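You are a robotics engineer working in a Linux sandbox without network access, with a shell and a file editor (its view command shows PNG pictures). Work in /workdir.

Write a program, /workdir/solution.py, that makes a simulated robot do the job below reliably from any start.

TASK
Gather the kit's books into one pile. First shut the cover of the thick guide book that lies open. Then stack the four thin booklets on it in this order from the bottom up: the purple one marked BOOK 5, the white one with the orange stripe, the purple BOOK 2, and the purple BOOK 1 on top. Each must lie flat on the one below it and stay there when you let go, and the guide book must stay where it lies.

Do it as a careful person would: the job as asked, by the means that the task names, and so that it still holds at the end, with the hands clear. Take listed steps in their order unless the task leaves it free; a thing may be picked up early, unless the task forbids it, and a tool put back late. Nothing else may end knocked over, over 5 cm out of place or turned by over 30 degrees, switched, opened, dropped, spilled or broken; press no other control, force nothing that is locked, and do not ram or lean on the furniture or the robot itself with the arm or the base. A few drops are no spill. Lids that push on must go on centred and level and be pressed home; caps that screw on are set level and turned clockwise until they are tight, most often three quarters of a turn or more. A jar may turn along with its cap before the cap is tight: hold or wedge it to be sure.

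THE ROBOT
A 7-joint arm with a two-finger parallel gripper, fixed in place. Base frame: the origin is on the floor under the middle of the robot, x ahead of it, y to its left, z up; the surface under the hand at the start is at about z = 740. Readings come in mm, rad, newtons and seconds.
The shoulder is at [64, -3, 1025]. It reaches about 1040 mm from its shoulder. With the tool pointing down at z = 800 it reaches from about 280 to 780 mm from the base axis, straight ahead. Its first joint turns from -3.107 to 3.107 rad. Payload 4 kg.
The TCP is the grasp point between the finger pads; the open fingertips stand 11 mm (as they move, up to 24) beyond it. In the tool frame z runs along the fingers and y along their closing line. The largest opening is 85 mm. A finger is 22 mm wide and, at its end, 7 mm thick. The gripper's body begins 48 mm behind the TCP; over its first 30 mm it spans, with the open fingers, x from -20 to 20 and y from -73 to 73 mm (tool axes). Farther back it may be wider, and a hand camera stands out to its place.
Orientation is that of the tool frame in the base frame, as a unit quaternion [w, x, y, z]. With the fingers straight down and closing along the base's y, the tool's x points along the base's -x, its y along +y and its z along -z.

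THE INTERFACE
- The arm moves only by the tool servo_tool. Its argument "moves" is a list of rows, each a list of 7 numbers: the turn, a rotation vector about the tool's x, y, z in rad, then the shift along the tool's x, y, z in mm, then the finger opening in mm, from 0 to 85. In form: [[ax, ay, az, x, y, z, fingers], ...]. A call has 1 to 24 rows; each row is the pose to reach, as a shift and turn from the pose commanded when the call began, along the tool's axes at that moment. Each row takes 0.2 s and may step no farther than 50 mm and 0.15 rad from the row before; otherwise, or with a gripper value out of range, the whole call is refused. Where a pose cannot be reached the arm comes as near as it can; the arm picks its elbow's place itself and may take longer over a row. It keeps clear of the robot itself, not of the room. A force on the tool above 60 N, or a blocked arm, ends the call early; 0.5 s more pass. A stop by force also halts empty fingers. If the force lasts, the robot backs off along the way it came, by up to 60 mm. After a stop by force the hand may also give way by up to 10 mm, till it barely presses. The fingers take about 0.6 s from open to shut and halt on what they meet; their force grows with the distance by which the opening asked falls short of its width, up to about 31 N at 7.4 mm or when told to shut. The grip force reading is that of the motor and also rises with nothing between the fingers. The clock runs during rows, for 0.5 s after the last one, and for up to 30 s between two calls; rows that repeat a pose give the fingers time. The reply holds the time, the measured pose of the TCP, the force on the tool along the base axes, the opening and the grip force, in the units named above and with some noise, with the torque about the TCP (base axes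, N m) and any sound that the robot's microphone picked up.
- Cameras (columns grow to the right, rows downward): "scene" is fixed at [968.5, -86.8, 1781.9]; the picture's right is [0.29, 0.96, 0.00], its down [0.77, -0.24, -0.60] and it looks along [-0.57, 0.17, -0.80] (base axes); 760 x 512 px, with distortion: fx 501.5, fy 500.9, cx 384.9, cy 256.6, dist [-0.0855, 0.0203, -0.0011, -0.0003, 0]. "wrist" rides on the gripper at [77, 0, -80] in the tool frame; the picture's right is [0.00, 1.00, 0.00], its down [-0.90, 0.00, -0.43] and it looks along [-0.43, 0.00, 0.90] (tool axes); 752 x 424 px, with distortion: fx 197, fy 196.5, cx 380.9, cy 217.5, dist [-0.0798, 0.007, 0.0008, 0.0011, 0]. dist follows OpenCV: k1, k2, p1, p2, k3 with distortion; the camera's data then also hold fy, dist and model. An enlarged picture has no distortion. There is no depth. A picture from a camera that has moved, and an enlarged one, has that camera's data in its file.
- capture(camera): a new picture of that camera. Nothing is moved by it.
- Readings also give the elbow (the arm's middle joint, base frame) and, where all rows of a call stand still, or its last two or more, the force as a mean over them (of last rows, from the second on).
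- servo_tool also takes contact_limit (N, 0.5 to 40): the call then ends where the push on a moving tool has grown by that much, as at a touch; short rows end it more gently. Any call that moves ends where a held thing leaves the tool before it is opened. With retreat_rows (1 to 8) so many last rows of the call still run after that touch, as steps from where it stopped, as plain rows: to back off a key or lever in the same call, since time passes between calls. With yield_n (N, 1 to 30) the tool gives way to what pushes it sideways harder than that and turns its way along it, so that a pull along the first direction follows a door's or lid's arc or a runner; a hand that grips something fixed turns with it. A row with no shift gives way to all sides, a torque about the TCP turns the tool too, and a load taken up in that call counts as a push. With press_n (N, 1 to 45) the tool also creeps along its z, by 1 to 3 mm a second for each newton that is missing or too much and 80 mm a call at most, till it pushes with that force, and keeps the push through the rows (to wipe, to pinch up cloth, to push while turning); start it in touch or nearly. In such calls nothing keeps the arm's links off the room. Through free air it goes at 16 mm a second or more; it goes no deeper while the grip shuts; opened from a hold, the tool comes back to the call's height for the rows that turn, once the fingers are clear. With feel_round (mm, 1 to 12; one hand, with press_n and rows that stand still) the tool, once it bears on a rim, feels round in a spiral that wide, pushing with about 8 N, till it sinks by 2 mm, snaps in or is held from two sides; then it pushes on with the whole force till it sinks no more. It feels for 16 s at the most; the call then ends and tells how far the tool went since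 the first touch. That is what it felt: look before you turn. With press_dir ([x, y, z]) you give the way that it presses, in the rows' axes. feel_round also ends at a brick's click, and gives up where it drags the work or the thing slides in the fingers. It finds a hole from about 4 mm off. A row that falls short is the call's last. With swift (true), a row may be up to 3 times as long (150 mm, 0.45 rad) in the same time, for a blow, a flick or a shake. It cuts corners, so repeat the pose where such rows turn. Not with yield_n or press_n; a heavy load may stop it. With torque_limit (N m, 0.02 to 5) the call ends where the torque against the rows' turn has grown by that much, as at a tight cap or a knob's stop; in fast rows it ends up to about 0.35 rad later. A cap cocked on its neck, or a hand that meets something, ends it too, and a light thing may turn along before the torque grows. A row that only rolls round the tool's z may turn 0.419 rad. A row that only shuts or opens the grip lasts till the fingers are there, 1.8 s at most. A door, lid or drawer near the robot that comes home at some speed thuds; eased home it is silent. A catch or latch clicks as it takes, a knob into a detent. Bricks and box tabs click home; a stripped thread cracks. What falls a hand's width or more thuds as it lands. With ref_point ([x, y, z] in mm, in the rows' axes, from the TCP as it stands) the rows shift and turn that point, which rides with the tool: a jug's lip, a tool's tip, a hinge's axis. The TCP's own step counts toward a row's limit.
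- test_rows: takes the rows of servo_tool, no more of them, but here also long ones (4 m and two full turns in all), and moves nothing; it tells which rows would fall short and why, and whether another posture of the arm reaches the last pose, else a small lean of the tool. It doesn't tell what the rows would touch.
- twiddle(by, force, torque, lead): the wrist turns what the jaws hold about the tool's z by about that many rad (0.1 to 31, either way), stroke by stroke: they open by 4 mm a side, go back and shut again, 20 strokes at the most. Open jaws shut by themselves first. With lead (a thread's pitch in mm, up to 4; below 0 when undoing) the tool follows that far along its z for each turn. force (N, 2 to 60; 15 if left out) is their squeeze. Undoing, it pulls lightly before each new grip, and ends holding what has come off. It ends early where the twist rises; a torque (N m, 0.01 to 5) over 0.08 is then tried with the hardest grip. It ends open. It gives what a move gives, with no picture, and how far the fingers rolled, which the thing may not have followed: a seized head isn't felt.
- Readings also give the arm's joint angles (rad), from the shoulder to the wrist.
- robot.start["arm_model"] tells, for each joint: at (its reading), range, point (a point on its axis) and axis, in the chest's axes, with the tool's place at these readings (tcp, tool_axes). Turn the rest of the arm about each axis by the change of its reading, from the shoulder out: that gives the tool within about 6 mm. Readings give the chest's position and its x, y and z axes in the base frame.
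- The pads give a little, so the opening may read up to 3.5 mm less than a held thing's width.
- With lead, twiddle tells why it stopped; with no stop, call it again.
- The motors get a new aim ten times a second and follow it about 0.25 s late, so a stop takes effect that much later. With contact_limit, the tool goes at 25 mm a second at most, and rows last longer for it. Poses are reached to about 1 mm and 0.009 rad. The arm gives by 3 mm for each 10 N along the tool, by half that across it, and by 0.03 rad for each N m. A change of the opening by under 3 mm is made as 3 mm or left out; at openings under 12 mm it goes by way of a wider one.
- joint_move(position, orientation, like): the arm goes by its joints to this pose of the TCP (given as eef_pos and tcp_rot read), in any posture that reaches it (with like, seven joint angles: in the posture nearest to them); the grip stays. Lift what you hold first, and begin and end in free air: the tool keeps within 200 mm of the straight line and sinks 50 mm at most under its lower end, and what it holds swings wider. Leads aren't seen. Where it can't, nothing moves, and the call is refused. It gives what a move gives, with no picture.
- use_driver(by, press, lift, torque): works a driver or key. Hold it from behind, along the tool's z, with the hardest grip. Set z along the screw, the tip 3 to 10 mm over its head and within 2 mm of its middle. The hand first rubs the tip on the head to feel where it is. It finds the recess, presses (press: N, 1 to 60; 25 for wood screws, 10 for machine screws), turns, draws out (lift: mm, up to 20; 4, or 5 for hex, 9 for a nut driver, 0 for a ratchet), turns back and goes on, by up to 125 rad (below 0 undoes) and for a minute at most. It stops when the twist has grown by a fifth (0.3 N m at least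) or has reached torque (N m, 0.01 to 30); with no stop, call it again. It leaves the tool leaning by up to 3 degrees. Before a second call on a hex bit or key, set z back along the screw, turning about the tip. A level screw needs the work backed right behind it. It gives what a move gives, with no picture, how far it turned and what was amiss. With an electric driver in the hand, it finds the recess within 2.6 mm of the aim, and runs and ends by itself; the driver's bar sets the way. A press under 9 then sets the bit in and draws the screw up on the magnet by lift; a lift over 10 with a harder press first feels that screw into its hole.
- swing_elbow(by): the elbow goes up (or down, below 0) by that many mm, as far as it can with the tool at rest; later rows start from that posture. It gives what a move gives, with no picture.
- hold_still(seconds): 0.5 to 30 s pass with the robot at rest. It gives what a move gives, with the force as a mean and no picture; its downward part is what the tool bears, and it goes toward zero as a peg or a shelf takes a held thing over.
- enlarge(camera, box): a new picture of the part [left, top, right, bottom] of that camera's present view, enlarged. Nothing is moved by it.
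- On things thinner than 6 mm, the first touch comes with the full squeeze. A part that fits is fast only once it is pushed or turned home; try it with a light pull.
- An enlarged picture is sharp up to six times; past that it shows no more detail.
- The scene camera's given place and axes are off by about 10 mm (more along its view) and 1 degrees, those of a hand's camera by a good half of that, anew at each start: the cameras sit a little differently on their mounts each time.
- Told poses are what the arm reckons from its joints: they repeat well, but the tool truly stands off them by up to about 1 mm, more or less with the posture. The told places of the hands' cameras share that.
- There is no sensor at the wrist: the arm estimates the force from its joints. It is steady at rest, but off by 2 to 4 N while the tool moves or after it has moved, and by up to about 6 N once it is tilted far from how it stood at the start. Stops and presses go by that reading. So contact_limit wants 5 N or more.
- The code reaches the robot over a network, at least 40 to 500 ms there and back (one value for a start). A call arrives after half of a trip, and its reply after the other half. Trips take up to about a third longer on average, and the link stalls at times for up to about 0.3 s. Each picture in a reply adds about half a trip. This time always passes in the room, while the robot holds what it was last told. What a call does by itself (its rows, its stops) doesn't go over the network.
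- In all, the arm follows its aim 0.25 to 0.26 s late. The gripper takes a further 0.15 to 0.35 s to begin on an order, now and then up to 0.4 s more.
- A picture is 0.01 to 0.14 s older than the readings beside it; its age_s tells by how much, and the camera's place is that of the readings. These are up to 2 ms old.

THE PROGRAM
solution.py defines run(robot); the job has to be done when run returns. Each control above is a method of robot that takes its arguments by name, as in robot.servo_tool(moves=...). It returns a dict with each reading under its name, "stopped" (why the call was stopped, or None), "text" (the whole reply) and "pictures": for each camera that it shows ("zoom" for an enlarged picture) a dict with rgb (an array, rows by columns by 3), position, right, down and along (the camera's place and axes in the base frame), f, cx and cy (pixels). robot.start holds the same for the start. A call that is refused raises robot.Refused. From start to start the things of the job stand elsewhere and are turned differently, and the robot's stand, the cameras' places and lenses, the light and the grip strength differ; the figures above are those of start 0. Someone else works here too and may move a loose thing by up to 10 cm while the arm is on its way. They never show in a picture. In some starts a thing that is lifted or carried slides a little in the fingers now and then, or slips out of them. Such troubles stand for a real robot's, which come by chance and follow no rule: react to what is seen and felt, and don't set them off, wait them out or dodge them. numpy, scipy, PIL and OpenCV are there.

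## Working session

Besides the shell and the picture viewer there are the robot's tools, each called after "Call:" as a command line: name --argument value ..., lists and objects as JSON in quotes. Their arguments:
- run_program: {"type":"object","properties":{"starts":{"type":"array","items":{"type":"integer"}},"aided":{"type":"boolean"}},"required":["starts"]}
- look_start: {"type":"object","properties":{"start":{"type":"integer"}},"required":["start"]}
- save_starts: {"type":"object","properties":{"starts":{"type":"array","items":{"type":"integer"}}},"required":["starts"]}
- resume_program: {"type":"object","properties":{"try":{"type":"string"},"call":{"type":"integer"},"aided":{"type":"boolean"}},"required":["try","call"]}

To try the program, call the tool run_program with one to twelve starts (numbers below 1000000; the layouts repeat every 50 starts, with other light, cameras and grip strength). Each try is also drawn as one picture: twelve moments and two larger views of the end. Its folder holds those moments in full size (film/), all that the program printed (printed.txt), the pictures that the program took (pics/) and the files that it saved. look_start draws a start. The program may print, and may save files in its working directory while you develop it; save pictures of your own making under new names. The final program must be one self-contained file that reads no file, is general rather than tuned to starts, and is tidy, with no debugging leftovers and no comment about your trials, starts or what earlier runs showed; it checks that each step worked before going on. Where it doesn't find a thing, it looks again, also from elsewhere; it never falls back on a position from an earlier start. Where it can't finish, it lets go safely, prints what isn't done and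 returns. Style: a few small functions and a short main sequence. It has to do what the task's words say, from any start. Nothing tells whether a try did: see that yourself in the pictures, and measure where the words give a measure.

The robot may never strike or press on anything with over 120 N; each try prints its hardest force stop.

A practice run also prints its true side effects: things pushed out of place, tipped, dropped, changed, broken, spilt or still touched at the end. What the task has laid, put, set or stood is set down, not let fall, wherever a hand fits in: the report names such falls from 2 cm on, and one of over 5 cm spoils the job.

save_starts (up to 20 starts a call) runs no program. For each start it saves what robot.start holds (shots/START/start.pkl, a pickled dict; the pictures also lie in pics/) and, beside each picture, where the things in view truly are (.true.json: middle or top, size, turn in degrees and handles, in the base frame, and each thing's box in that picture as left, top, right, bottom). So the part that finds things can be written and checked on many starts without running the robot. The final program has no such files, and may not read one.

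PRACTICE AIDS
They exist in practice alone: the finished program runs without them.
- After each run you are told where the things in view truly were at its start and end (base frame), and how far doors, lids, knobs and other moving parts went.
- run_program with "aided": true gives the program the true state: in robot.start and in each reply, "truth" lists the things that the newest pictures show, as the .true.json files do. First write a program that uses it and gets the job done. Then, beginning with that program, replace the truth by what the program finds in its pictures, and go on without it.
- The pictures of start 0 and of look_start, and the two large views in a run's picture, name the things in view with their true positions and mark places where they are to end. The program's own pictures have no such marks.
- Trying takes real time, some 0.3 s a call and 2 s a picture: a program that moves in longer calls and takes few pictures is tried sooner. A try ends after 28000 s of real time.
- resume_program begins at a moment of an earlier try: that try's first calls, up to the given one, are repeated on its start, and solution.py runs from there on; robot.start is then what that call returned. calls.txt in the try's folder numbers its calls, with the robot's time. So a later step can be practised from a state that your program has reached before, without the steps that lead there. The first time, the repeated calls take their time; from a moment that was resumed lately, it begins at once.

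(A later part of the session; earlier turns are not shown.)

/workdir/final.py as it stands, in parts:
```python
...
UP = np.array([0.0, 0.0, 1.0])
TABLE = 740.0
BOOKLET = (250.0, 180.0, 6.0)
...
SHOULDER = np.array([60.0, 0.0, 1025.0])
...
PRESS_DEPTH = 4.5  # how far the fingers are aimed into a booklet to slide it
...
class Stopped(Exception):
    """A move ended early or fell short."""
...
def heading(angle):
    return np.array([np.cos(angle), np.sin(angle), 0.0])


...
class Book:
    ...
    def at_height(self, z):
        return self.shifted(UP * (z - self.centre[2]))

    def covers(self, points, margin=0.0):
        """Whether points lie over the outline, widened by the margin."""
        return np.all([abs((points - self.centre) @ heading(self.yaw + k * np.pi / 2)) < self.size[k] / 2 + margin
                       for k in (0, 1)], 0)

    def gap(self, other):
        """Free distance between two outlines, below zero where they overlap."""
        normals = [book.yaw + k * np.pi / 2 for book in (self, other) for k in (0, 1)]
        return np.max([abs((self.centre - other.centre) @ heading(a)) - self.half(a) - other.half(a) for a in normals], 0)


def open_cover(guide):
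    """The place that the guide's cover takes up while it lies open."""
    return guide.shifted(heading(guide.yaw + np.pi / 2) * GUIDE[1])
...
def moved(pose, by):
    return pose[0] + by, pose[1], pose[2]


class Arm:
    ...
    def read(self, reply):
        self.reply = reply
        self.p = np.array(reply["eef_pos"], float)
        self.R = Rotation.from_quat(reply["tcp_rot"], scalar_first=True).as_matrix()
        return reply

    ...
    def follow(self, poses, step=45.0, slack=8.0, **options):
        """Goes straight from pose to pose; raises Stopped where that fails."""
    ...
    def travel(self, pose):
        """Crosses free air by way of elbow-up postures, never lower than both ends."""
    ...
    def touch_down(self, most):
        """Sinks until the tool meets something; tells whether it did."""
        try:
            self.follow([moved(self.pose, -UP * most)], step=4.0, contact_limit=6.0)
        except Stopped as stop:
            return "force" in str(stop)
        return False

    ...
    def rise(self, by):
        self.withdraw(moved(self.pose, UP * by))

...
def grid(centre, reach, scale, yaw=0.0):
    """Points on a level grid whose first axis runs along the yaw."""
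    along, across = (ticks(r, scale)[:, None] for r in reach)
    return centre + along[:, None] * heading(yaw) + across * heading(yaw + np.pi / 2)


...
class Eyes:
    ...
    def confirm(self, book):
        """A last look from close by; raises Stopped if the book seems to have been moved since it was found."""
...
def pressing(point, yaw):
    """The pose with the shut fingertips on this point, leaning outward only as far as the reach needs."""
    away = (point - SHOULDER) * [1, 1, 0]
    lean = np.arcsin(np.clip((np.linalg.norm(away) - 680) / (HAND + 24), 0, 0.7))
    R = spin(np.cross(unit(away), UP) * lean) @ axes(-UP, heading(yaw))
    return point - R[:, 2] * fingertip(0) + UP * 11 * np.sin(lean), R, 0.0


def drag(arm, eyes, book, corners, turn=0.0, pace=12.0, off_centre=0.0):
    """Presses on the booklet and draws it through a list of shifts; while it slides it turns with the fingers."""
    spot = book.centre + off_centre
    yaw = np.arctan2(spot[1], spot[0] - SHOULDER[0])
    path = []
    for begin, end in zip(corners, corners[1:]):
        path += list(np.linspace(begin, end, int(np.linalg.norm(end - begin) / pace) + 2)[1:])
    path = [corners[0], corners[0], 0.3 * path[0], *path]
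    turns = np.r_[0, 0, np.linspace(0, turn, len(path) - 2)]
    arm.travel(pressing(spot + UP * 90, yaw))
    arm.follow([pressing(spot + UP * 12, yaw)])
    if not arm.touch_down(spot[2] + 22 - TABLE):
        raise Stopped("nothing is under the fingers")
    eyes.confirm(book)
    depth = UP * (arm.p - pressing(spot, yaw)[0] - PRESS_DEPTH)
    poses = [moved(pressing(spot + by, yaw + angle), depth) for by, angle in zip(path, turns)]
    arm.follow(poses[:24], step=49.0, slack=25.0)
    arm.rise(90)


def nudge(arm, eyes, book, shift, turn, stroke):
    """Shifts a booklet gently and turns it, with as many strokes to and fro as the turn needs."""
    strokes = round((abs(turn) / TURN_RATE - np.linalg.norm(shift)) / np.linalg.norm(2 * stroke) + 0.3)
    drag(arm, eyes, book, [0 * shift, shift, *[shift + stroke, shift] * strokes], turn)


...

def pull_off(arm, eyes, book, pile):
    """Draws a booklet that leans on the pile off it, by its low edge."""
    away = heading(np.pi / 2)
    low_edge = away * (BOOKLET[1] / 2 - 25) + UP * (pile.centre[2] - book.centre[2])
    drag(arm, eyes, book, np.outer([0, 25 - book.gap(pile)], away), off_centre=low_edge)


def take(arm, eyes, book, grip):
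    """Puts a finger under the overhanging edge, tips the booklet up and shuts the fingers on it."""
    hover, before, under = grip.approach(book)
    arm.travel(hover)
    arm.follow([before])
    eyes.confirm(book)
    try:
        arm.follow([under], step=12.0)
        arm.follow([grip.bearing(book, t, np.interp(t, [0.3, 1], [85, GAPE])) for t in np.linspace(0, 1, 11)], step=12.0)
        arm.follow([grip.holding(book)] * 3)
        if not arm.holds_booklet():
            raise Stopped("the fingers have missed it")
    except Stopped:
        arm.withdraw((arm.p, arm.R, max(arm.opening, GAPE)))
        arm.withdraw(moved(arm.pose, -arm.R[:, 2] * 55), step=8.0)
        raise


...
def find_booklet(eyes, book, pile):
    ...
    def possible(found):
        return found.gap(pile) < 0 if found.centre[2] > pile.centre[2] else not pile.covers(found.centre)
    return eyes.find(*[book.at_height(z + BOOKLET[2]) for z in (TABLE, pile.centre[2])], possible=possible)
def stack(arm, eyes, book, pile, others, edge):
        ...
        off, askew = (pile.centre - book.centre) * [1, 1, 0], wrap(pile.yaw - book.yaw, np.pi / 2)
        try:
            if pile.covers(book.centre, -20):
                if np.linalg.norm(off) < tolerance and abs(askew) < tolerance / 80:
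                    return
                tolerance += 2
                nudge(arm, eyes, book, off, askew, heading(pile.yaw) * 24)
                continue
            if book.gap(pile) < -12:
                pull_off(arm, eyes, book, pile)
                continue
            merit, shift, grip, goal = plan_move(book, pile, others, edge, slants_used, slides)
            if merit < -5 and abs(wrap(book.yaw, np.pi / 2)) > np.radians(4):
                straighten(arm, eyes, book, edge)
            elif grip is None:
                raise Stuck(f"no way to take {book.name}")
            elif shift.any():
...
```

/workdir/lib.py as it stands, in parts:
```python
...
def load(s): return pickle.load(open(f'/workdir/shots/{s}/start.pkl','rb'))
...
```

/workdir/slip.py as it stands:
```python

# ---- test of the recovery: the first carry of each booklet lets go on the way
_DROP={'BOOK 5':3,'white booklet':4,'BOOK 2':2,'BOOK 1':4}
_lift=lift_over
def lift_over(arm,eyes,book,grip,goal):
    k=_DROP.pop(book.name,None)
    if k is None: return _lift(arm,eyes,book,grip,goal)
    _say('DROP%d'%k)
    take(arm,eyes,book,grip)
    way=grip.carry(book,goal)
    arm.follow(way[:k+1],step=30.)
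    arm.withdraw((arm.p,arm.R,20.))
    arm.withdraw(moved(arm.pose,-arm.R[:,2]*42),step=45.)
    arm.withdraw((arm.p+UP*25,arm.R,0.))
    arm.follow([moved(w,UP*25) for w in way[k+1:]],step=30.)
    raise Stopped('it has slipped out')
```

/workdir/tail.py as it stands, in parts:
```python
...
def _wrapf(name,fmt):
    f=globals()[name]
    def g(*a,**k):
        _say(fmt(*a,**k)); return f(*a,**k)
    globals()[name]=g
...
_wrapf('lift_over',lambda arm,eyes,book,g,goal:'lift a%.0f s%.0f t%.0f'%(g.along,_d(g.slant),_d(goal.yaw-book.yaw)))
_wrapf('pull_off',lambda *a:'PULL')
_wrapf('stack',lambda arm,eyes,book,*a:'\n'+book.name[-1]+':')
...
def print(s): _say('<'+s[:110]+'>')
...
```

Call:
run_program --starts '[6,12,22]'

```text
start 6: the program ran to its end; ended at 485 s after 239 calls; force stops 0; side effects: none; picture: runs/035_start6/film.png
truly, at the start (base frame, mm): guide book cover middle [450.0, -480.0, 772.0], turned to 175.0 degrees (shut 0.0, open 175.0); plan booklet middle [440.0, -10.0, 743.0], turned -90.0 degrees; assembly guide book middle [450.0, -270.0, 751.0], turned 90.0 degrees; plan booklet middle [451.0, 257.0, 743.0], turned 95.0 degrees; plan booklet middle [440.0, 480.0, 743.0], turned -90.0 degrees; plan booklet middle [440.0, 670.0, 743.0], turned -90.0 degrees
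truly, at the end (base frame, mm): guide book cover middle [450.0, -270.0, 763.0], turned to -0.0 degrees (shut 0.0, open 175.0); plan booklet middle [401.0, -88.0, 756.0], turned -90.0 degrees; assembly guide book middle [450.0, -270.0, 751.0], turned 90.0 degrees; plan booklet middle [451.0, 257.0, 743.0], turned 95.0 degrees; plan booklet middle [440.0, 480.0, 743.0], turned -90.0 degrees; plan booklet middle [440.0, 670.0, 743.0], turned -90.0 degrees; sponge middle [665.0, 15.0, 756.0]; short steel rod middle [616.0, 175.0, 745.0], turned -55.0 degrees; short steel rod middle [637.0, 161.0, 745.0], turned 162.0 degrees; finished parts tray middle [670.0, -140.0, 754.0], turned -90.0 degrees; short steel rod middle [685.0, 184.0, 745.0], turned -5.0 degrees; clamp thumb screw middle [750.0, 178.0, 798.0], turned -90.0 degrees; bed glue tin middle [775.0, 70.0, 747.0], turned -90.0 degrees; long screw tray middle [775.0, -90.0, 750.0], turned -86.0 degrees; felt glue dauber middle [795.0, -10.0, 774.0], turned -90.0 degrees; rod foot block middle [750.0, 200.0, 762.0], turned -90.0 degrees
truly, parts that move: guide book cover turns from 0 (shut) to 175 (open) degrees: 175 at the start, -0 to 175 on the way, -0 at the end; plate cleaner spray trigger turns from 0 (shut) to 20 (open) degrees: -0 at the start, -0 to -0 on the way, -0 at the end; parts scale tare button slides from 0 (shut) to 2 (open) mm: -0 at the start, -0 to -0 on the way, -0 at the end; foot block jaw slides from 0 (shut) to 3 (open) mm: 3 at the start, 3 to 3 on the way, 3 at the end
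? n7 edge 334.4 err[ 5  6 -9] [-2 0 0] [0 0 0] 
5: [0 -2 0] slide -26 -50 [2 4 6] DROP3 <BOOK 5: it has slipped out> [15 -90 18^] PULL <BOOK 5: it has been moved> [2 -4 0^] PULL [-20 45 -13^] PULL <BOOK 5: it has been moved> [0 2 -0^] PULL [-12 15 -11^] PULL [-2 0 1^] PULL <BOOK 5: it has been moved> [0 0 0^] PULL [0 0 0^] PULL [0 0 0^] PULL [0 0 0^] PULL [0 0 0^] PULL [0 0 0^] PULL [0 0 0^] PULL [0 0 0^] PULL [2 0 0^] PULL [0 0 0^] PULL [-2 0 0^] PULL [2 0 0^] PULL [0 0 0^] PULL [0 0 0^] PULL [0 0 0^] PULL [0 0 0^] PULL <Stopped: BOOK 5 does not come to lie on the pile. Not done: stack BOOK 5, stack white booklet, stack BOOK 2, s> t472 elbow 1141 j3 1.1

start 12: the program ran to its end; ended at 1211 s after 555 calls; force stops 0; side effects: none; picture: runs/035_start12/film.png
truly, at the start (base frame, mm): guide book cover middle [197.0, -397.0, 772.0], turned to 175.0 degrees (shut 0.0, open 175.0); plan booklet middle [371.0, -51.0, 743.0], turned -171.0 degrees; assembly guide book middle [405.0, -367.0, 751.0], turned 8.0 degrees; plan booklet middle [394.0, 198.0, 743.0], turned 88.0 degrees; plan booklet middle [390.0, 430.0, 743.0], turned -90.0 degrees; plan booklet middle [390.0, 620.0, 743.0], turned -90.0 degrees
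truly, at the end (base frame, mm): guide book cover middle [405.0, -369.0, 763.0], turned to -0.0 degrees (shut 0.0, open 175.0); assembly guide book middle [405.0, -369.0, 751.0], turned 9.0 degrees; plan booklet middle [413.0, -364.0, 773.0], turned 8.0 degrees; plan booklet middle [404.0, -373.0, 778.0], turned -172.0 degrees; plan booklet middle [404.0, -198.0, 774.0], turned -153.0 degrees; short steel rod middle [566.0, 125.0, 745.0], turned -55.0 degrees; short steel rod middle [587.0, 111.0, 745.0], turned 162.0 degrees; sponge middle [615.0, -35.0, 756.0]; short steel rod middle [635.0, 133.0, 745.0], turned -5.0 degrees; large steel nut middle [591.0, 248.0, 747.0], turned -76.0 degrees; clamp thumb screw middle [700.0, 128.0, 798.0], turned -90.0 degrees; finished parts tray middle [620.0, -190.0, 754.0], turned -90.0 degrees; foot block jaw middle [700.0, 142.0, 770.0], slid to 3.0 (shut 0.0, open 3.0); rod foot block middle [700.0, 150.0, 762.0], turned -90.0 degrees; bed glue tin middle [725.0, 20.0, 747.0], turned -90.0 degrees; large steel nut middle [583.0, 287.0, 747.0], turned -36.0 degrees
truly, parts that move: guide book cover turns from 0 (shut) to 175 (open) degrees: 175 at the start, -0 to 175 on the way, -0 at the end; plate cleaner spray trigger turns from 0 (shut) to 20 (open) degrees: -0 at the start, -0 to -0 on the way, -0 at the end; foot block jaw slides from 0 (shut) to 3 (open) mm: 3 at the start, 3 to 3 on the way, 3 at the end; parts scale tare button slides from 0 (shut) to 2 (open) mm: -0 at the start, -0 to -0 on the way, -0 at the end
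n7 edge 280.9 err[ 2  2 -9] [0 0 0] [0 -2 1] 
5: [0 0 0] slide -45 -30 [2 4 -5] DROP3 <BOOK 5: it has slipped out> [35 -160 12^] PULL [-4 43 -7^] PULL [-4 10 -2^] PULL [0 0 -0^] PULL [-2 48 0^] PULL [0 0 -0^] PULL [0 2 0^] PULL [0 0 -1^] PULL [-2 0 0^] PULL [0 2 -1^] PULL [2 35 2] slide -28 0 [2 -2 1] lift a0 s35 t-0 [16 4 0^] 
t: [0 0 0] slide -33 -130 <white booklet: it has been moved> [18 -62 -0] slide -51 -70 [-2 2 -2] DROP4 <white booklet: it has slipped out> [42 -275 -59^] PULL [-2 53 -2^] PULL [0 2 1^] PULL [0 0 0^] PULL [0 5 -0^] PULL [2 76 0] slide -83 -10 [-2 -4 -2] lift a0 s20 t-15 [18 8 -0^] 
2: [0 -2 0] slide -27 -350 [2 8 0] DROP2 <BOOK 2: it has slipped out> [8 -132 -34] slide -31 10 [-2 0 0] lift a0 s-35 t-47 [-0 -10 -1^] 
1: [0 -2 0] slide -27 -540 [2 8 0] DROP4 <BOOK 1: it has slipped out> [34 -277 -62^] PULL <BOOK 1: it has been moved> [4 -12 -2^] PULL [0 4 0^] PULL [0 0 0^] PULL [0 0 0^] PULL [0 0 0^] PULL [0 0 0^] PULL [0 0 0^] PULL [2 0 -0^] PULL [0 0 0^] PULL [0 0 0^] PULL [0 0 0^] PULL [0 0 0^] PULL [0 0 -0^] PULL [0 0 0^] PULL [0 0 0^] PULL [0 0 0^] PULL [2 0 -0^] PULL [0 0 0^] PULL [0 0 0^] PULL [0 0 0^] PULL [0 0 0^] PULL <Stopped: BOOK 1 does not come to lie on the pile. Not done: stack BOOK 1.> t1204 elbow 1084 j3 2.5

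start 22: the program ran to its end; ended at 470 s after 236 calls; force stops 0; side effects: none; picture: runs/035_start22/film.png
truly, at the start (base frame, mm): guide book cover middle [500.0, -530.0, 772.0], turned to 175.0 degrees (shut 0.0, open 175.0); plan booklet middle [496.0, -88.0, 743.0], turned -98.0 degrees; assembly guide book middle [500.0, -320.0, 751.0], turned 90.0 degrees; plan booklet middle [490.0, 240.0, 743.0], turned -90.0 degrees; plan booklet middle [490.0, 430.0, 743.0], turned -90.0 degrees; plan booklet middle [490.0, 620.0, 743.0], turned -90.0 degrees
truly, at the end (base frame, mm): guide book cover middle [500.0, -320.0, 763.0], turned to -0.0 degrees (shut 0.0, open 175.0); plan booklet middle [477.0, -138.0, 756.0], turned -90.0 degrees; assembly guide book middle [500.0, -320.0, 751.0], turned 90.0 degrees; plan booklet middle [490.0, 240.0, 743.0], turned -90.0 degrees; plan booklet middle [490.0, 430.0, 743.0], turned -90.0 degrees; plan booklet middle [490.0, 620.0, 743.0], turned -90.0 degrees; sponge middle [715.0, -35.0, 756.0]; short steel rod middle [666.0, 125.0, 745.0], turned -55.0 degrees; short steel rod middle [687.0, 111.0, 745.0], turned 162.0 degrees; finished parts tray middle [720.0, -190.0, 754.0], turned -90.0 degrees; short steel rod middle [735.0, 133.0, 745.0], turned -5.0 degrees; clamp thumb screw middle [800.0, 128.0, 798.0], turned -90.0 degrees; bed glue tin middle [825.0, 20.0, 747.0], turned -90.0 degrees; large steel nut middle [691.0, 248.0, 747.0], turned -76.0 degrees; foot block jaw middle [800.0, 141.0, 770.0], slid to 3.0 (shut 0.0, open 3.0); felt glue dauber middle [845.0, -60.0, 774.0], turned -90.0 degrees
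truly, parts that move: guide book cover turns from 0 (shut) to 175 (open) degrees: 175 at the start, -0 to 175 on the way, -0 at the end; plate cleaner spray trigger turns from 0 (shut) to 20 (open) degrees: -0 at the start, -0 to -0 on the way, -0 at the end; foot block jaw slides from 0 (shut) to 3 (open) mm: 3 at the start, 3 to 3 on the way, 3 at the end
n7 edge 380.1 err[ 6 -1 -4] [0 0 0] [0 0 0] 
5: [0 -2 0] slide -34 0 [2 2 -0] DROP3 <BOOK 5: it has slipped out> [10 -115 15^] PULL <BOOK 5: it has been moved> [0 -4 0^] PULL [-4 4 -7^] PULL [0 -0 0^] PULL [0 60 -1^] PULL <BOOK 5: it has been moved> [0 2 1^] PULL [0 2 0^] PULL [0 -2 0^] PULL [0 2 0^] PULL [2 -2 -1^] PULL [0 2 0^] PULL [0 0 0^] PULL [2 0 1^] PULL [0 0 0^] PULL [0 0 0^] PULL [0 0 0^] PULL [2 0 -1^] PULL [2 0 0^] PULL [0 0 0^] PULL [0 0 0^] PULL [0 0 1^] PULL [0 -2 -1^] PULL <Stopped: BOOK 5 does not come to lie on the pile. Not done: stack BOOK 5, stack white booklet, stack BOOK 2, s> t459 elbow 1134 j3 1.5
```

```bash
cd /workdir && python - <<'EOF'
import pickle,numpy as np
np.set_printoptions(suppress=True,linewidth=200)
for r in ('035_start6','035_start22'):
    J=pickle.load(open(f'runs/{r}/joints.pkl','rb'))
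    print(r)
    for j in J[-14:]: print(j[0][:24].ljust(24),round(j[1]),np.round(j[2],1),np.round(j[8]),(j[6] or '')[:40])
    L,Z=pickle.load(open(f'runs/{r}/log.pkl','rb'))
    print([np.round(l['found']['centre']) for l in L if 'found' in l][-2:])
EOF
```

```text
035_start6
drag<pull_off            455 [400.1  14.9 769.4] [ 0. -1.  1.] 
withdraw<rise            456 [400.4  14.2 859.4] [ 0. -0.  0.] 
travel<view_from         458 [340.6 -73.3 988.1] [-0. -1.  0.] 
travel<drag              463 [401.2 -23.6 877.4] [-0. -0.  0.] 
drag<pull_off            464 [400.3 -24.4 799.9] [ 0.  0. -0.] 
touch_down<drag          466 [400.8 -24.2 773.9] [0. 0. 3.] stopped in row 9: the force on the tool 
drag<pull_off            469 [401.2  14.1 768.5] [ 0. -0.  1.] 
withdraw<rise            470 [401.7  13.7 859.5] [ 0. -0.  1.] 
travel<view_from         472 [341.3 -73.7 987.7] [0. 0. 0.] 
travel<drag              477 [400.6 -23.6 877.7] [-0.  0.  0.] 
drag<pull_off            478 [400.4 -24.6 799.1] [-0. -0.  1.] 
touch_down<drag          481 [400.1 -24.6 774.2] [ 0. -0.  2.] stopped in row 9: the force on the tool 
drag<pull_off            483 [401.9  15.3 769.4] [-1.  0. -0.] 
withdraw<rise            485 [401.5  15.  860.3] [ 0. -0.  1.] 
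[array([401., -89., 770.]), array([401., -89., 770.])]
035_start22
drag<pull_off            442 [476.7 -34.6 769.2] [ 2. -2.  1.] 
withdraw<rise            444 [477.5 -34.6 860.7] [ 0. -2. -0.] 
travel<view_from         446 [ 418.3 -119.4  987.8] [ 1. -3.  0.] 
travel<drag              450 [476.1 -74.7 877.3] [ 0. -2. -0.] 
drag<pull_off            451 [477.6 -74.6 800. ] [ 1. -2.  1.] 
touch_down<drag          454 [477.8 -74.2 774.4] [ 1. -1.  1.] stopped in row 9: the force on the tool 
drag<pull_off            456 [476.2 -36.7 769.9] [ 1. -4. -1.] 
withdraw<rise            457 [476.3 -37.5 860.1] [ 1. -2. -0.] 
travel<view_from         459 [ 418.7 -119.   987.9] [ 1. -2. -0.] 
travel<drag              463 [476.9 -76.6 877.8] [ 1. -2.  1.] 
drag<pull_off            464 [476.7 -76.4 799.7] [ 1. -2. -0.] 
touch_down<drag          467 [476.5 -76.3 774.6] [-0. -2.  2.] stopped in row 9: the force on the tool 
drag<pull_off            469 [476.3 -34.8 769.4] [ 0. -3.  1.] 
withdraw<rise            470 [477.  -34.7 860.3] [ 0. -2. -0.] 
[array([ 477., -139.,  770.]), array([ 477., -141.,  770.])]
```

View /workdir/runs/035_start6/film.png

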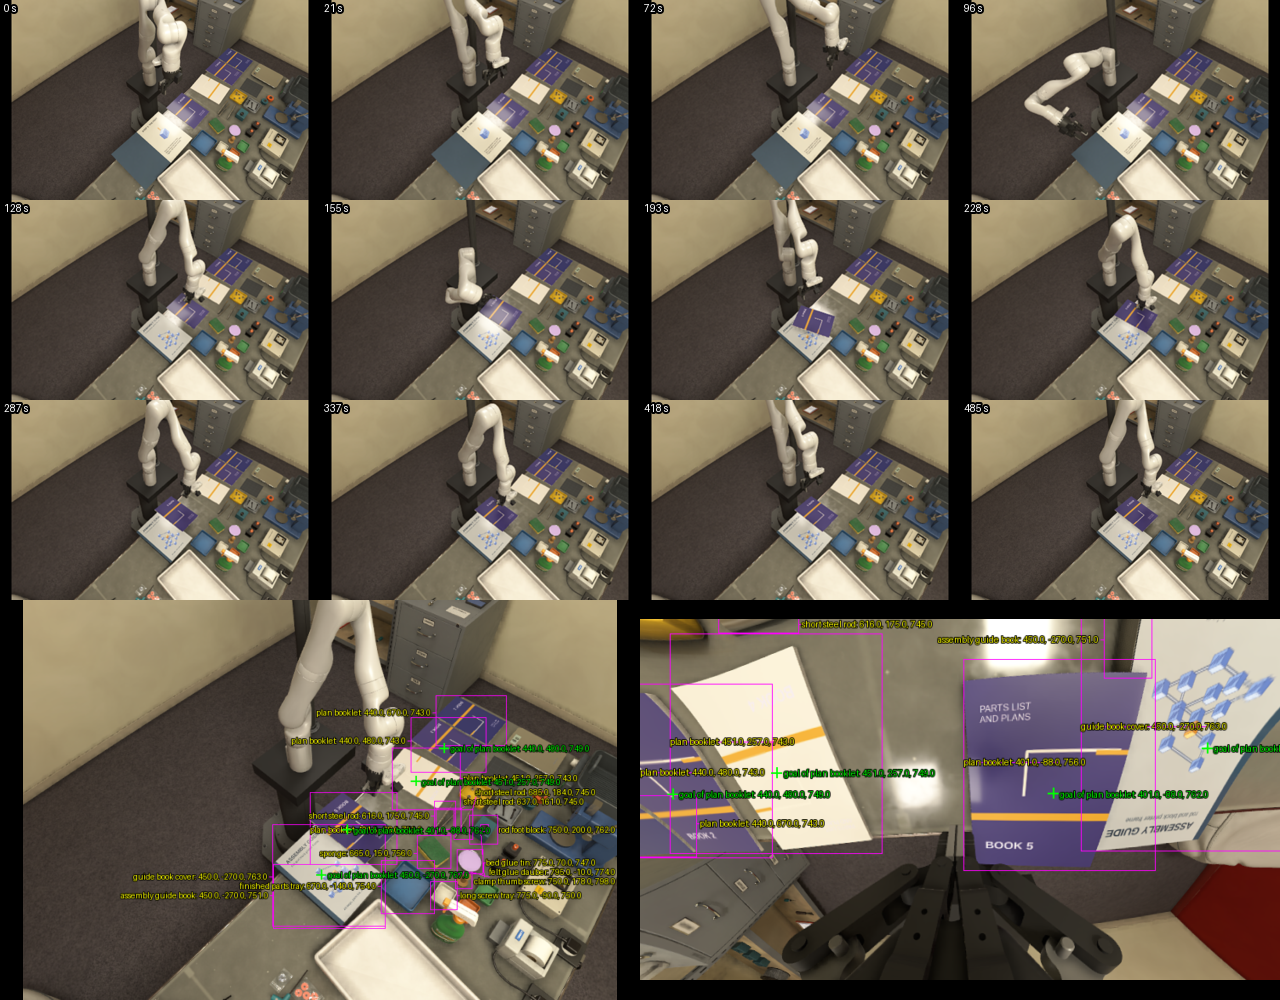

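```bash
cd /workdir && python - <<'EOF'
s=open('final.py').read()
a=s.index("def drag(arm"); b=s.index("def nudge(arm")
s=s[:a]+'''def feel_top(arm, spot):
    """Sets the shut fingers down on this spot; returns the hand's yaw and by how much higher than thought they stand."""
    yaw = np.arctan2(spot[1], spot[0] - SHOULDER[0])
    arm.travel(pressing(spot + UP * 90, yaw))
    arm.follow([pressing(spot + UP * 12, yaw)])
    if not arm.touch_down(30):
        raise Stopped("nothing is under the fingers")
    return yaw, (arm.p - pressing(spot, yaw)[0])[2]


def drag(arm, eyes, book, corners, turn=0.0, pace=12.0):
    """Presses on the booklet and draws it through a list of shifts; while it slides it turns with the fingers."""
    path = []
    for begin, end in zip(corners, corners[1:]):
        path += list(np.linspace(begin, end, int(np.linalg.norm(end - begin) / pace) + 2)[1:])
    path = [corners[0], corners[0], 0.3 * path[0], *path]
    turns = np.r_[0, 0, np.linspace(0, turn, len(path) - 2)]
    yaw, higher = feel_top(arm, book.centre)
    eyes.confirm(book)
    poses = [pressing(book.centre + by + UP * (higher - PRESS_DEPTH), yaw + angle) for by, angle in zip(path, turns)]
    arm.follow(poses[:24], step=49.0, slack=25.0)
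    arm.rise(90)


'''+s[b:]
a=s.index("def pull_off(arm"); b=s.index("def take(arm")
s=s[:a]+'''def push_off(arm, book, pile):
    """Pushes a booklet that leans on the pile back down onto the table, by its high edge."""
    points = grid(pile.centre, np.divide(pile.size[:2], 2), 4.0, pile.yaw)
    under = points[book.covers(points, 4)]
    x = np.median(under[:, 0])
    ys = under[abs(under[:, 0] - x) < 14, 1]
    begin, end = (np.array([x, y, pile.centre[2]]) for y in (ys.min() - 24, ys.max() + 20))
    yaw, higher = feel_top(arm, begin)
    arm.follow([pressing(spot + UP * (higher + 3), yaw) for spot in (begin, end)], step=8.0, contact_limit=20.0)
    arm.rise(90)


'''+s[b:]
s=s.replace("pull_off(arm, eyes, book, pile)","push_off(arm, book, pile)")
open('final.py','w').write(s)
t=open('tail.py').read()
t=t.replace("_wrapf('pull_off',lambda *a:'PULL')","_wrapf('push_off',lambda *a:'PUSH')")
open('tail.py','w').write(t)
EOF
cat final.py tail.py slip.py > solution.py; python -c "import solution"
```

```text
(no output)
```

Call:
resume_program --try "035_start6" --call 1

```text
start 6: the program ran to its end; ended at 646 s after 278 calls; force stops 0; side effects: none; picture: runs/036_start6/film.png
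truly, at the start (base frame, mm): guide book cover middle [450.0, -480.0, 772.0], turned to 175.0 degrees (shut 0.0, open 175.0); plan booklet middle [440.0, -10.0, 743.0], turned -90.0 degrees; assembly guide book middle [450.0, -270.0, 751.0], turned 90.0 degrees; plan booklet middle [451.0, 257.0, 743.0], turned 95.0 degrees; plan booklet middle [440.0, 480.0, 743.0], turned -90.0 degrees; plan booklet middle [440.0, 670.0, 743.0], turned -90.0 degrees
truly, at the end (base frame, mm): guide book cover middle [450.0, -272.0, 763.0], turned to -0.0 degrees (shut 0.0, open 175.0); plan booklet middle [450.0, -272.0, 767.0], turned -90.0 degrees; assembly guide book middle [450.0, -272.0, 751.0], turned 91.0 degrees; plan booklet middle [436.0, -92.0, 756.0], turned 90.0 degrees; plan booklet middle [440.0, 480.0, 743.0], turned -90.0 degrees; plan booklet middle [440.0, 670.0, 743.0], turned -90.0 degrees; finished parts tray middle [670.0, -140.0, 754.0], turned -90.0 degrees; sponge middle [665.0, 15.0, 756.0]; plate cleaner spray trigger middle [800.0, -190.0, 920.0], turned to -0.0 degrees (shut 0.0, open 20.0); long screw tray middle [775.0, -90.0, 750.0], turned -86.0 degrees; short steel rod middle [637.0, 161.0, 745.0], turned 162.0 degrees; short steel rod middle [616.0, 175.0, 745.0], turned -55.0 degrees; felt glue dauber middle [795.0, -10.0, 774.0], turned -90.0 degrees; plate cleaner spray middle [830.0, -185.0, 852.0], turned 10.0 degrees; bed glue tin middle [775.0, 70.0, 747.0], turned -90.0 degrees; short steel rod middle [685.0, 184.0, 745.0], turned -5.0 degrees
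truly, parts that move: guide book cover turns from 0 (shut) to 175 (open) degrees: 175 at the start, -0 to 175 on the way, -0 at the end; plate cleaner spray trigger turns from 0 (shut) to 20 (open) degrees: -0 at the start, -0 to -0 on the way, -0 at the end; parts scale tare button slides from 0 (shut) to 2 (open) mm: -0 at the start, -0 to -0 on the way, -0 at the end
? n7 edge 333.6 err[ 6  7 -8] [-2 0 0] [0 0 0] 
5: [0 -3 0] slide -26 -50 [3 5 10] DROP3 <BOOK 5: it has slipped out> [16 -95 7^] PUSH [-2 75 -17] slide -18 0 [0 0 0] lift a0 s48 t-0 [8 -2 0^] 
t: [0 0 0] slide -38 -300 [-2 3 -0] DROP4 <white booklet: it has slipped out> [22 -146 10^] PUSH [5 95 -14] PUSH [0 -5 0] PUSH [0 0 0] PUSH [0 0 0] PUSH [0 2 0] PUSH [0 -2 0] PUSH [0 0 0] PUSH [0 0 0] PUSH [0 0 0] PUSH [0 0 0] PUSH [0 0 0] PUSH [0 2 0] PUSH [0 -2 0] PUSH [0 0 0] PUSH [0 0 0] PUSH [0 2 0] PUSH [0 -2 0] PUSH [0 2 0] PUSH [0 -2 0] PUSH [0 2 0] PUSH [0 0 0] PUSH <Stopped: white booklet does not come to lie on the pile. Not done: stack white booklet, stack BOOK 2, stack BO> t633 elbow 1140 j3 1.1
```

Call:
resume_program --try "035_start12" --call 1

```text
start 12: the program ran to its end; ended at 627 s after 259 calls; force stops 0; side effects: booklet was dropped, not set down; picture: runs/037_start12/film.png
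truly, at the start (base frame, mm): guide book cover middle [197.0, -397.0, 772.0], turned to 175.0 degrees (shut 0.0, open 175.0); plan booklet middle [371.0, -51.0, 743.0], turned -171.0 degrees; assembly guide book middle [405.0, -367.0, 751.0], turned 8.0 degrees; plan booklet middle [394.0, 198.0, 743.0], turned 88.0 degrees; plan booklet middle [390.0, 430.0, 743.0], turned -90.0 degrees; plan booklet middle [390.0, 620.0, 743.0], turned -90.0 degrees
truly, at the end (base frame, mm): guide book cover middle [405.0, -369.0, 763.0], turned to -0.0 degrees (shut 0.0, open 175.0); plan booklet middle [405.0, -368.0, 767.0], turned -165.0 degrees; assembly guide book middle [405.0, -369.0, 751.0], turned 9.0 degrees; plan booklet middle [386.0, -107.0, 756.0], turned 20.0 degrees; plan booklet middle [390.0, 430.0, 743.0], turned -90.0 degrees; plan booklet middle [390.0, 620.0, 743.0], turned -90.0 degrees; finished parts tray middle [620.0, -190.0, 754.0], turned -90.0 degrees; sponge middle [615.0, -35.0, 756.0]; plate cleaner spray trigger middle [750.0, -240.0, 920.0], turned to -0.0 degrees (shut 0.0, open 20.0); long screw tray middle [725.0, -140.0, 750.0], turned -86.0 degrees; short steel rod middle [587.0, 111.0, 745.0], turned 162.0 degrees; short steel rod middle [566.0, 125.0, 745.0], turned -55.0 degrees; felt glue dauber middle [745.0, -60.0, 774.0], turned -90.0 degrees; plate cleaner spray middle [780.0, -235.0, 852.0], turned 10.0 degrees; bed glue tin middle [725.0, 20.0, 747.0], turned -90.0 degrees; short steel rod middle [635.0, 133.0, 745.0], turned -5.0 degrees
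truly, parts that move: guide book cover turns from 0 (shut) to 175 (open) degrees: 175 at the start, -0 to 175 on the way, -0 at the end; plate cleaner spray trigger turns from 0 (shut) to 20 (open) degrees: -0 at the start, -0 to -0 on the way, -0 at the end; foot block jaw slides from 0 (shut) to 3 (open) mm: 3 at the start, 3 to 3 on the way, 3 at the end; parts scale tare button slides from 0 (shut) to 2 (open) mm: -0 at the start, -0 to -0 on the way, -0 at the end
n7 edge 282.6 err[ 3  3 -9] [0 0 0] [0 -2 1] 
5: [0 0 0] slide -44 -30 [2 0 -3] DROP3 <BOOK 5: it has slipped out> [90 -265 18^] NUDGE -14 -22 -15 [-12 -18 -3^] NUDGE -2 -4 -12 [-0 -4 -5^] 
t: [2 0 0] slide -32 -130 <white booklet: it has been moved> [18 -60 0] slide -51 -70 [-3 -2 -0] DROP4 <white booklet: it has slipped out> [48 -287 -60^] PUSH [-19 118 -6] PUSH [-2 -5 -0] PUSH [0 0 0] PUSH [0 0 0] PUSH [0 0 -0] PUSH [0 0 0] PUSH [0 0 0] PUSH [0 0 0] PUSH [0 0 0] PUSH [0 0 0] PUSH [0 0 0] PUSH [0 0 -0] PUSH [0 0 0] PUSH [0 0 0] PUSH [0 0 0] PUSH [0 0 0] PUSH [0 0 0] PUSH [0 0 0] PUSH [0 0 0] PUSH [0 0 0] PUSH <Stopped: white booklet does not come to lie on the pile. Not done: stack white booklet, stack BOOK 2, stack BO> t613 elbow 1070 j3 1.4
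```

```bash
cd /workdir && python - <<'EOF'
s=open('final.py').read()
a=s.index("def push_off(arm"); b=s.index("def take(arm")
s=s[:a]+'''def pull_off(arm, book, pile):
    """Draws a booklet that leans on the pile off it, pressing on it just beside the pile."""
    points = grid(book.at_height(pile.centre[2] + BOOKLET[2]).centre, np.divide(BOOKLET[:2], 2) - 20, 4.0, book.yaw)
    feel_top(arm, min(points[~pile.covers(points, 5)], key=lambda point: np.linalg.norm(point - pile.centre)))
    free = moved(arm.pose, heading(np.pi / 2) * min(30 - book.gap(pile), 120))
    arm.follow([arm.pose, arm.pose, free], step=6.0, slack=80.0, press_n=12.0)
    arm.rise(90)


'''+s[b:]
s=s.replace("push_off(arm, book, pile)","pull_off(arm, book, pile)")
s=s.replace("if not arm.touch_down(30):","if not arm.touch_down(spot[2] + 22 - TABLE):")
s=s.replace("return found.gap(pile) < 0 if","return found.overlaps(pile) if")
s=s.replace("if book.gap(pile) < -12:","if book.overlaps(pile):")
s=s.replace('''for a in normals], 0)
''','''for a in normals], 0)

    def overlaps(self, other):
        return self.gap(other) < -5
''')
open('final.py','w').write(s)
t=open('tail.py').read()
t=t.replace("_wrapf('push_off',lambda *a:'PUSH')","_wrapf('pull_off',lambda *a:'PULL')")
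open('tail.py','w').write(t)
EOF
cat final.py tail.py slip.py > solution.py; python -c "import solution"
```

```text
(no output)
```

Call:
resume_program --try "035_start6" --call 1

```text
start 6: the program ran to its end; ended at 492 s after 238 calls; force stops 0; side effects: none; picture: runs/038_start6/film.png
truly, at the start (base frame, mm): guide book cover middle [450.0, -480.0, 772.0], turned to 175.0 degrees (shut 0.0, open 175.0); plan booklet middle [440.0, -10.0, 743.0], turned -90.0 degrees; assembly guide book middle [450.0, -270.0, 751.0], turned 90.0 degrees; plan booklet middle [451.0, 257.0, 743.0], turned 95.0 degrees; plan booklet middle [440.0, 480.0, 743.0], turned -90.0 degrees; plan booklet middle [440.0, 670.0, 743.0], turned -90.0 degrees
truly, at the end (base frame, mm): guide book cover middle [450.0, -270.0, 763.0], turned to -0.0 degrees (shut 0.0, open 175.0); plan booklet middle [429.0, -88.0, 756.0], turned -90.0 degrees; assembly guide book middle [450.0, -270.0, 751.0], turned 90.0 degrees; plan booklet middle [451.0, 257.0, 743.0], turned 95.0 degrees; plan booklet middle [440.0, 480.0, 743.0], turned -90.0 degrees; plan booklet middle [440.0, 670.0, 743.0], turned -90.0 degrees; finished parts tray middle [670.0, -140.0, 754.0], turned -90.0 degrees; sponge middle [665.0, 15.0, 756.0]; long screw tray middle [775.0, -90.0, 750.0], turned -86.0 degrees; short steel rod middle [637.0, 161.0, 745.0], turned 162.0 degrees; short steel rod middle [616.0, 175.0, 745.0], turned -55.0 degrees; plate cleaner spray trigger middle [800.0, -190.0, 920.0], turned to -0.0 degrees (shut 0.0, open 20.0); felt glue dauber middle [795.0, -10.0, 774.0], turned -90.0 degrees; bed glue tin middle [775.0, 70.0, 747.0], turned -90.0 degrees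; plate cleaner spray middle [830.0, -185.0, 852.0], turned 10.0 degrees; short steel rod middle [685.0, 184.0, 745.0], turned -5.0 degrees
truly, parts that move: guide book cover turns from 0 (shut) to 175 (open) degrees: 175 at the start, -0 to 175 on the way, -0 at the end; plate cleaner spray trigger turns from 0 (shut) to 20 (open) degrees: -0 at the start, -0 to -0 on the way, -0 at the end; parts scale tare button slides from 0 (shut) to 2 (open) mm: -0 at the start, -0 to -0 on the way, -0 at the end
? n7 edge 334.4 err[ 6  7 -9] [-2 0 0] [0 0 0] 
5: [0 -2 0] slide -26 -50 [3 -2 -1] DROP3 <BOOK 5: it has slipped out> [8 -100 12^] PULL [4 70 -11^] PULL [0 3 0^] PULL [0 0 0^] PULL [0 0 0^] PULL [0 0 0^] PULL [0 0 0^] PULL [0 0 0^] PULL [0 0 0^] PULL [0 0 0^] PULL [0 0 0^] PULL [0 0 0^] PULL [0 0 0^] PULL [0 0 0^] PULL [0 0 0^] PULL [0 0 0^] PULL [0 0 0^] PULL [0 0 0^] PULL [0 0 0^] PULL [0 0 0^] PULL [0 0 0^] PULL [0 0 0^] PULL <Stopped: BOOK 5 does not come to lie on the pile. Not done: stack BOOK 5, stack white booklet, stack BOOK 2, s> t480 elbow 1137 j3 1.1
```

Call:
resume_program --try "035_start12" --call 1

```text
start 12: the program ran to its end; ended at 591 s after 241 calls; force stops 0; side effects: booklet was dropped, not set down; booklet was dropped, not set down; picture: runs/039_start12/film.png
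truly, at the start (base frame, mm): guide book cover middle [197.0, -397.0, 772.0], turned to 175.0 degrees (shut 0.0, open 175.0); plan booklet middle [371.0, -51.0, 743.0], turned -171.0 degrees; assembly guide book middle [405.0, -367.0, 751.0], turned 8.0 degrees; plan booklet middle [394.0, 198.0, 743.0], turned 88.0 degrees; plan booklet middle [390.0, 430.0, 743.0], turned -90.0 degrees; plan booklet middle [390.0, 620.0, 743.0], turned -90.0 degrees
truly, at the end (base frame, mm): guide book cover middle [405.0, -369.0, 763.0], turned to -0.0 degrees (shut 0.0, open 175.0); plan booklet middle [413.0, -367.0, 767.0], turned -171.0 degrees; assembly guide book middle [405.0, -369.0, 751.0], turned 9.0 degrees; plan booklet middle [406.0, -368.0, 773.0], turned 9.0 degrees; plan booklet middle [406.0, -377.0, 778.0], turned -171.0 degrees; plan booklet middle [405.0, -367.0, 784.0], turned -171.0 degrees; finished parts tray middle [620.0, -190.0, 754.0], turned -90.0 degrees; plate cleaner spray trigger middle [750.0, -240.0, 920.0], turned to -0.0 degrees (shut 0.0, open 20.0)
truly, parts that move: guide book cover turns from 0 (shut) to 175 (open) degrees: 175 at the start, -0 to 175 on the way, -0 at the end; plate cleaner spray trigger turns from 0 (shut) to 20 (open) degrees: -0 at the start, -0 to -0 on the way, -0 at the end; foot block jaw slides from 0 (shut) to 3 (open) mm: 3 at the start, 3 to 3 on the way, 3 at the end; parts scale tare button slides from 0 (shut) to 2 (open) mm: -0 at the start, -0 to -0 on the way, -0 at the end
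n7 edge 282.5 err[  2   2 -10] [0 2 0] [0 -4 1] 
5: [0 0 0] slide -44 -30 [4 2 -3] DROP3 <BOOK 5: it has slipped out> [32 -164 11^] PULL [2 110 -9] PULL [58 50 0] slide -95 -10 [3 2 1] lift a0 s35 t-1 [17 5 0^] 
t: [0 -2 0] slide -31 -130 [0 5 1] DROP4 <white booklet: it has slipped out> [32 -424 -84^++] NUDGE 10 -18 4 [10 -16 3^] 
2: [0 0 0] slide -26 -350 [5 8 0] DROP2 <BOOK 2: it has slipped out> [5 -134 -34] slide -31 10 [2 0 -1] lift a0 s-35 t-47 [2 -15 1^] 
1: [2 0 0] slide -27 -540 [0 8 0] DROP4 <BOOK 1: it has slipped out> [10 -433 -90^++] NUDGE 31 -25 9 [32 -23 10^] <The guide is shut and the four booklets are stacked on it.> t588 elbow 1072 j3 1.3
```

```bash
cd /workdir && python - <<'EOF'
s=open('final.py').read()
old=s[s.index("    free = moved(arm.pose, heading(np.pi / 2) * min(30"):s.index("def take(arm")]
new='''    shifts = 0, 0, 0, -14, -14, 45 - book.gap(pile)
    arm.follow([moved(arm.pose, heading(np.pi / 2) * y) for y in shifts], step=30.0, slack=80.0, press_n=12.0)
    arm.rise(90)


'''
s=s.replace(old,new)
s=s.replace('"""Draws a booklet that leans on the pile off it, pressing on it just beside the pile."""','"""Draws a booklet that leans on the pile off it with a run-up, pressing on it just beside the pile."""')
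open('final.py','w').write(s)
EOF
cat final.py tail.py slip.py > solution.py; python -c "import solution"
```

```text
(no output)
```

Call:
resume_program --try "035_start6" --call 1

```text
start 6: the program ran to its end; ended at 687 s after 298 calls; force stops 0; side effects: booklet was dropped, not set down; picture: runs/040_start6/film.png
truly, at the start (base frame, mm): guide book cover middle [450.0, -480.0, 772.0], turned to 175.0 degrees (shut 0.0, open 175.0); plan booklet middle [440.0, -10.0, 743.0], turned -90.0 degrees; assembly guide book middle [450.0, -270.0, 751.0], turned 90.0 degrees; plan booklet middle [451.0, 257.0, 743.0], turned 95.0 degrees; plan booklet middle [440.0, 480.0, 743.0], turned -90.0 degrees; plan booklet middle [440.0, 670.0, 743.0], turned -90.0 degrees
truly, at the end (base frame, mm): guide book cover middle [450.0, -270.0, 763.0], turned to -0.0 degrees (shut 0.0, open 175.0); plan booklet middle [456.0, -306.0, 767.0], turned -95.0 degrees; assembly guide book middle [450.0, -270.0, 751.0], turned 90.0 degrees; plan booklet middle [446.0, -287.0, 773.0], turned 88.0 degrees; plan booklet middle [451.0, -269.0, 778.0], turned -90.0 degrees; plan booklet middle [452.0, -269.0, 784.0], turned -87.0 degrees; finished parts tray middle [670.0, -140.0, 754.0], turned -90.0 degrees; plate cleaner spray trigger middle [800.0, -190.0, 920.0], turned to -0.0 degrees (shut 0.0, open 20.0); sponge middle [665.0, 15.0, 756.0]
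truly, parts that move: guide book cover turns from 0 (shut) to 175 (open) degrees: 175 at the start, -0 to 175 on the way, -0 at the end; plate cleaner spray trigger turns from 0 (shut) to 20 (open) degrees: -0 at the start, -0 to -0 on the way, -0 at the end; parts scale tare button slides from 0 (shut) to 2 (open) mm: -0 at the start, -0 to -0 on the way, -0 at the end; foot block jaw slides from 0 (shut) to 3 (open) mm: 3 at the start, 3 to 3 on the way, 3 at the end; dryer dial turns from -45 (shut) to 45 (open) degrees: -45 at the start, -45 to -45 on the way, -45 at the end; orange pulley bearing slides from 0 (shut) to 6 (open) mm: 0 at the start, 0 to 0 on the way, 0 at the end
? n7 edge 333.6 err[ 6  6 -8] [-2 0 0] [2 0 0] 
5: [0 -2 0] slide -26 -50 [4 3 9] DROP3 <BOOK 5: it has slipped out> [6 -98 11^] PULL [-2 43 -2^] PULL [-7 78 2] lift a28 s35 t-21 [10 0 0^] 
t: [2 0 0] slide -40 -300 [-2 2 -1] DROP4 <white booklet: it has slipped out> [24 -144 10^] PULL [-2 34 -6] PULL [5 28 -7] PULL [5 36 0] PULL [10 25 -7] NUDGE -40 -0 5 [-42 0 2] lift a-28 s48 t3 [26 0 0^] NUDGE -18 -0 0 [-18 0 0^] 
2: [2 0 0] slide -26 -540 [-2 0 0] DROP2 <BOOK 2: it has slipped out> [14 -75 5^] PULL [6 42 -8] PULL [4 35 -2] NUDGE -22 -0 5 [-22 -2 2] lift a-28 s48 t3 [8 2 0^] 
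1: [2 2 0] slide -26 -730 [2 15 4] DROP4 <BOOK 1: it has slipped out> [32 -188 3^] NUDGE 5 -39 -7 [6 -36 -5^] <The guide is shut and the four booklets are stacked on it.> t684 elbow 1146 j3 1.2
```

Call:
resume_program --try "035_start22" --call 1

```text
start 22: the program ran to its end; ended at 540 s after 250 calls; force stops 0; side effects: booklet was dropped, not set down; booklet was dropped, not set down; picture: runs/041_start22/film.png
truly, at the start (base frame, mm): guide book cover middle [500.0, -530.0, 772.0], turned to 175.0 degrees (shut 0.0, open 175.0); plan booklet middle [496.0, -88.0, 743.0], turned -98.0 degrees; assembly guide book middle [500.0, -320.0, 751.0], turned 90.0 degrees; plan booklet middle [490.0, 240.0, 743.0], turned -90.0 degrees; plan booklet middle [490.0, 430.0, 743.0], turned -90.0 degrees; plan booklet middle [490.0, 620.0, 743.0], turned -90.0 degrees
truly, at the end (base frame, mm): guide book cover middle [500.0, -321.0, 763.0], turned to -0.0 degrees (shut 0.0, open 175.0); plan booklet middle [505.0, -335.0, 767.0], turned -90.0 degrees; assembly guide book middle [500.0, -321.0, 751.0], turned 90.0 degrees; plan booklet middle [505.0, -346.0, 773.0], turned -88.0 degrees; plan booklet middle [502.0, -321.0, 778.0], turned -90.0 degrees; plan booklet middle [503.0, -320.0, 784.0], turned -90.0 degrees; finished parts tray middle [720.0, -190.0, 754.0], turned -90.0 degrees; plate cleaner spray trigger middle [850.0, -240.0, 920.0], turned to -0.0 degrees (shut 0.0, open 20.0); sponge middle [715.0, -35.0, 756.0]
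truly, parts that move: guide book cover turns from 0 (shut) to 175 (open) degrees: 175 at the start, -0 to 175 on the way, -0 at the end; plate cleaner spray trigger turns from 0 (shut) to 20 (open) degrees: -0 at the start, -0 to -0 on the way, -0 at the end; foot block jaw slides from 0 (shut) to 3 (open) mm: 3 at the start, 3 to 3 on the way, 3 at the end; parts scale tare button slides from 0 (shut) to 2 (open) mm: -0 at the start, -0 to -0 on the way, -0 at the end
n7 edge 380.1 err[ 8 -3 -4] [0 0 0] [2 0 0] 
5: [0 0 0] slide -34 0 [-2 0 -0] DROP3 <BOOK 5: it has slipped out> [14 -116 16^] PULL [0 50 -7^] PULL [-4 52 11] lift a56 s35 t-11 [12 -2 0^] 
t: [0 0 0] slide -30 -350 [2 5 -2] DROP4 <white booklet: it has slipped out> [46 -168 9^] NUDGE -7 -48 -7 [-6 -50 -4^] 
2: [0 2 0] slide -30 -540 [4 2 0] DROP2 <BOOK 2: it has slipped out> [4 -70 5^] PULL [2 24 -5^] PULL [3 22 0] PULL [5 18 2] slide -17 0 [2 0 0] lift a0 s48 t-2 [8 0 0^] 
1: [0 0 0] slide -30 -730 [3 14 -2] DROP4 <BOOK 1: it has slipped out> [36 -190 8^] NUDGE 2 -35 -7 [4 -34 -7^] <The guide is shut and the four booklets are stacked on it.> t539 elbow 1131 j3 1.5
```

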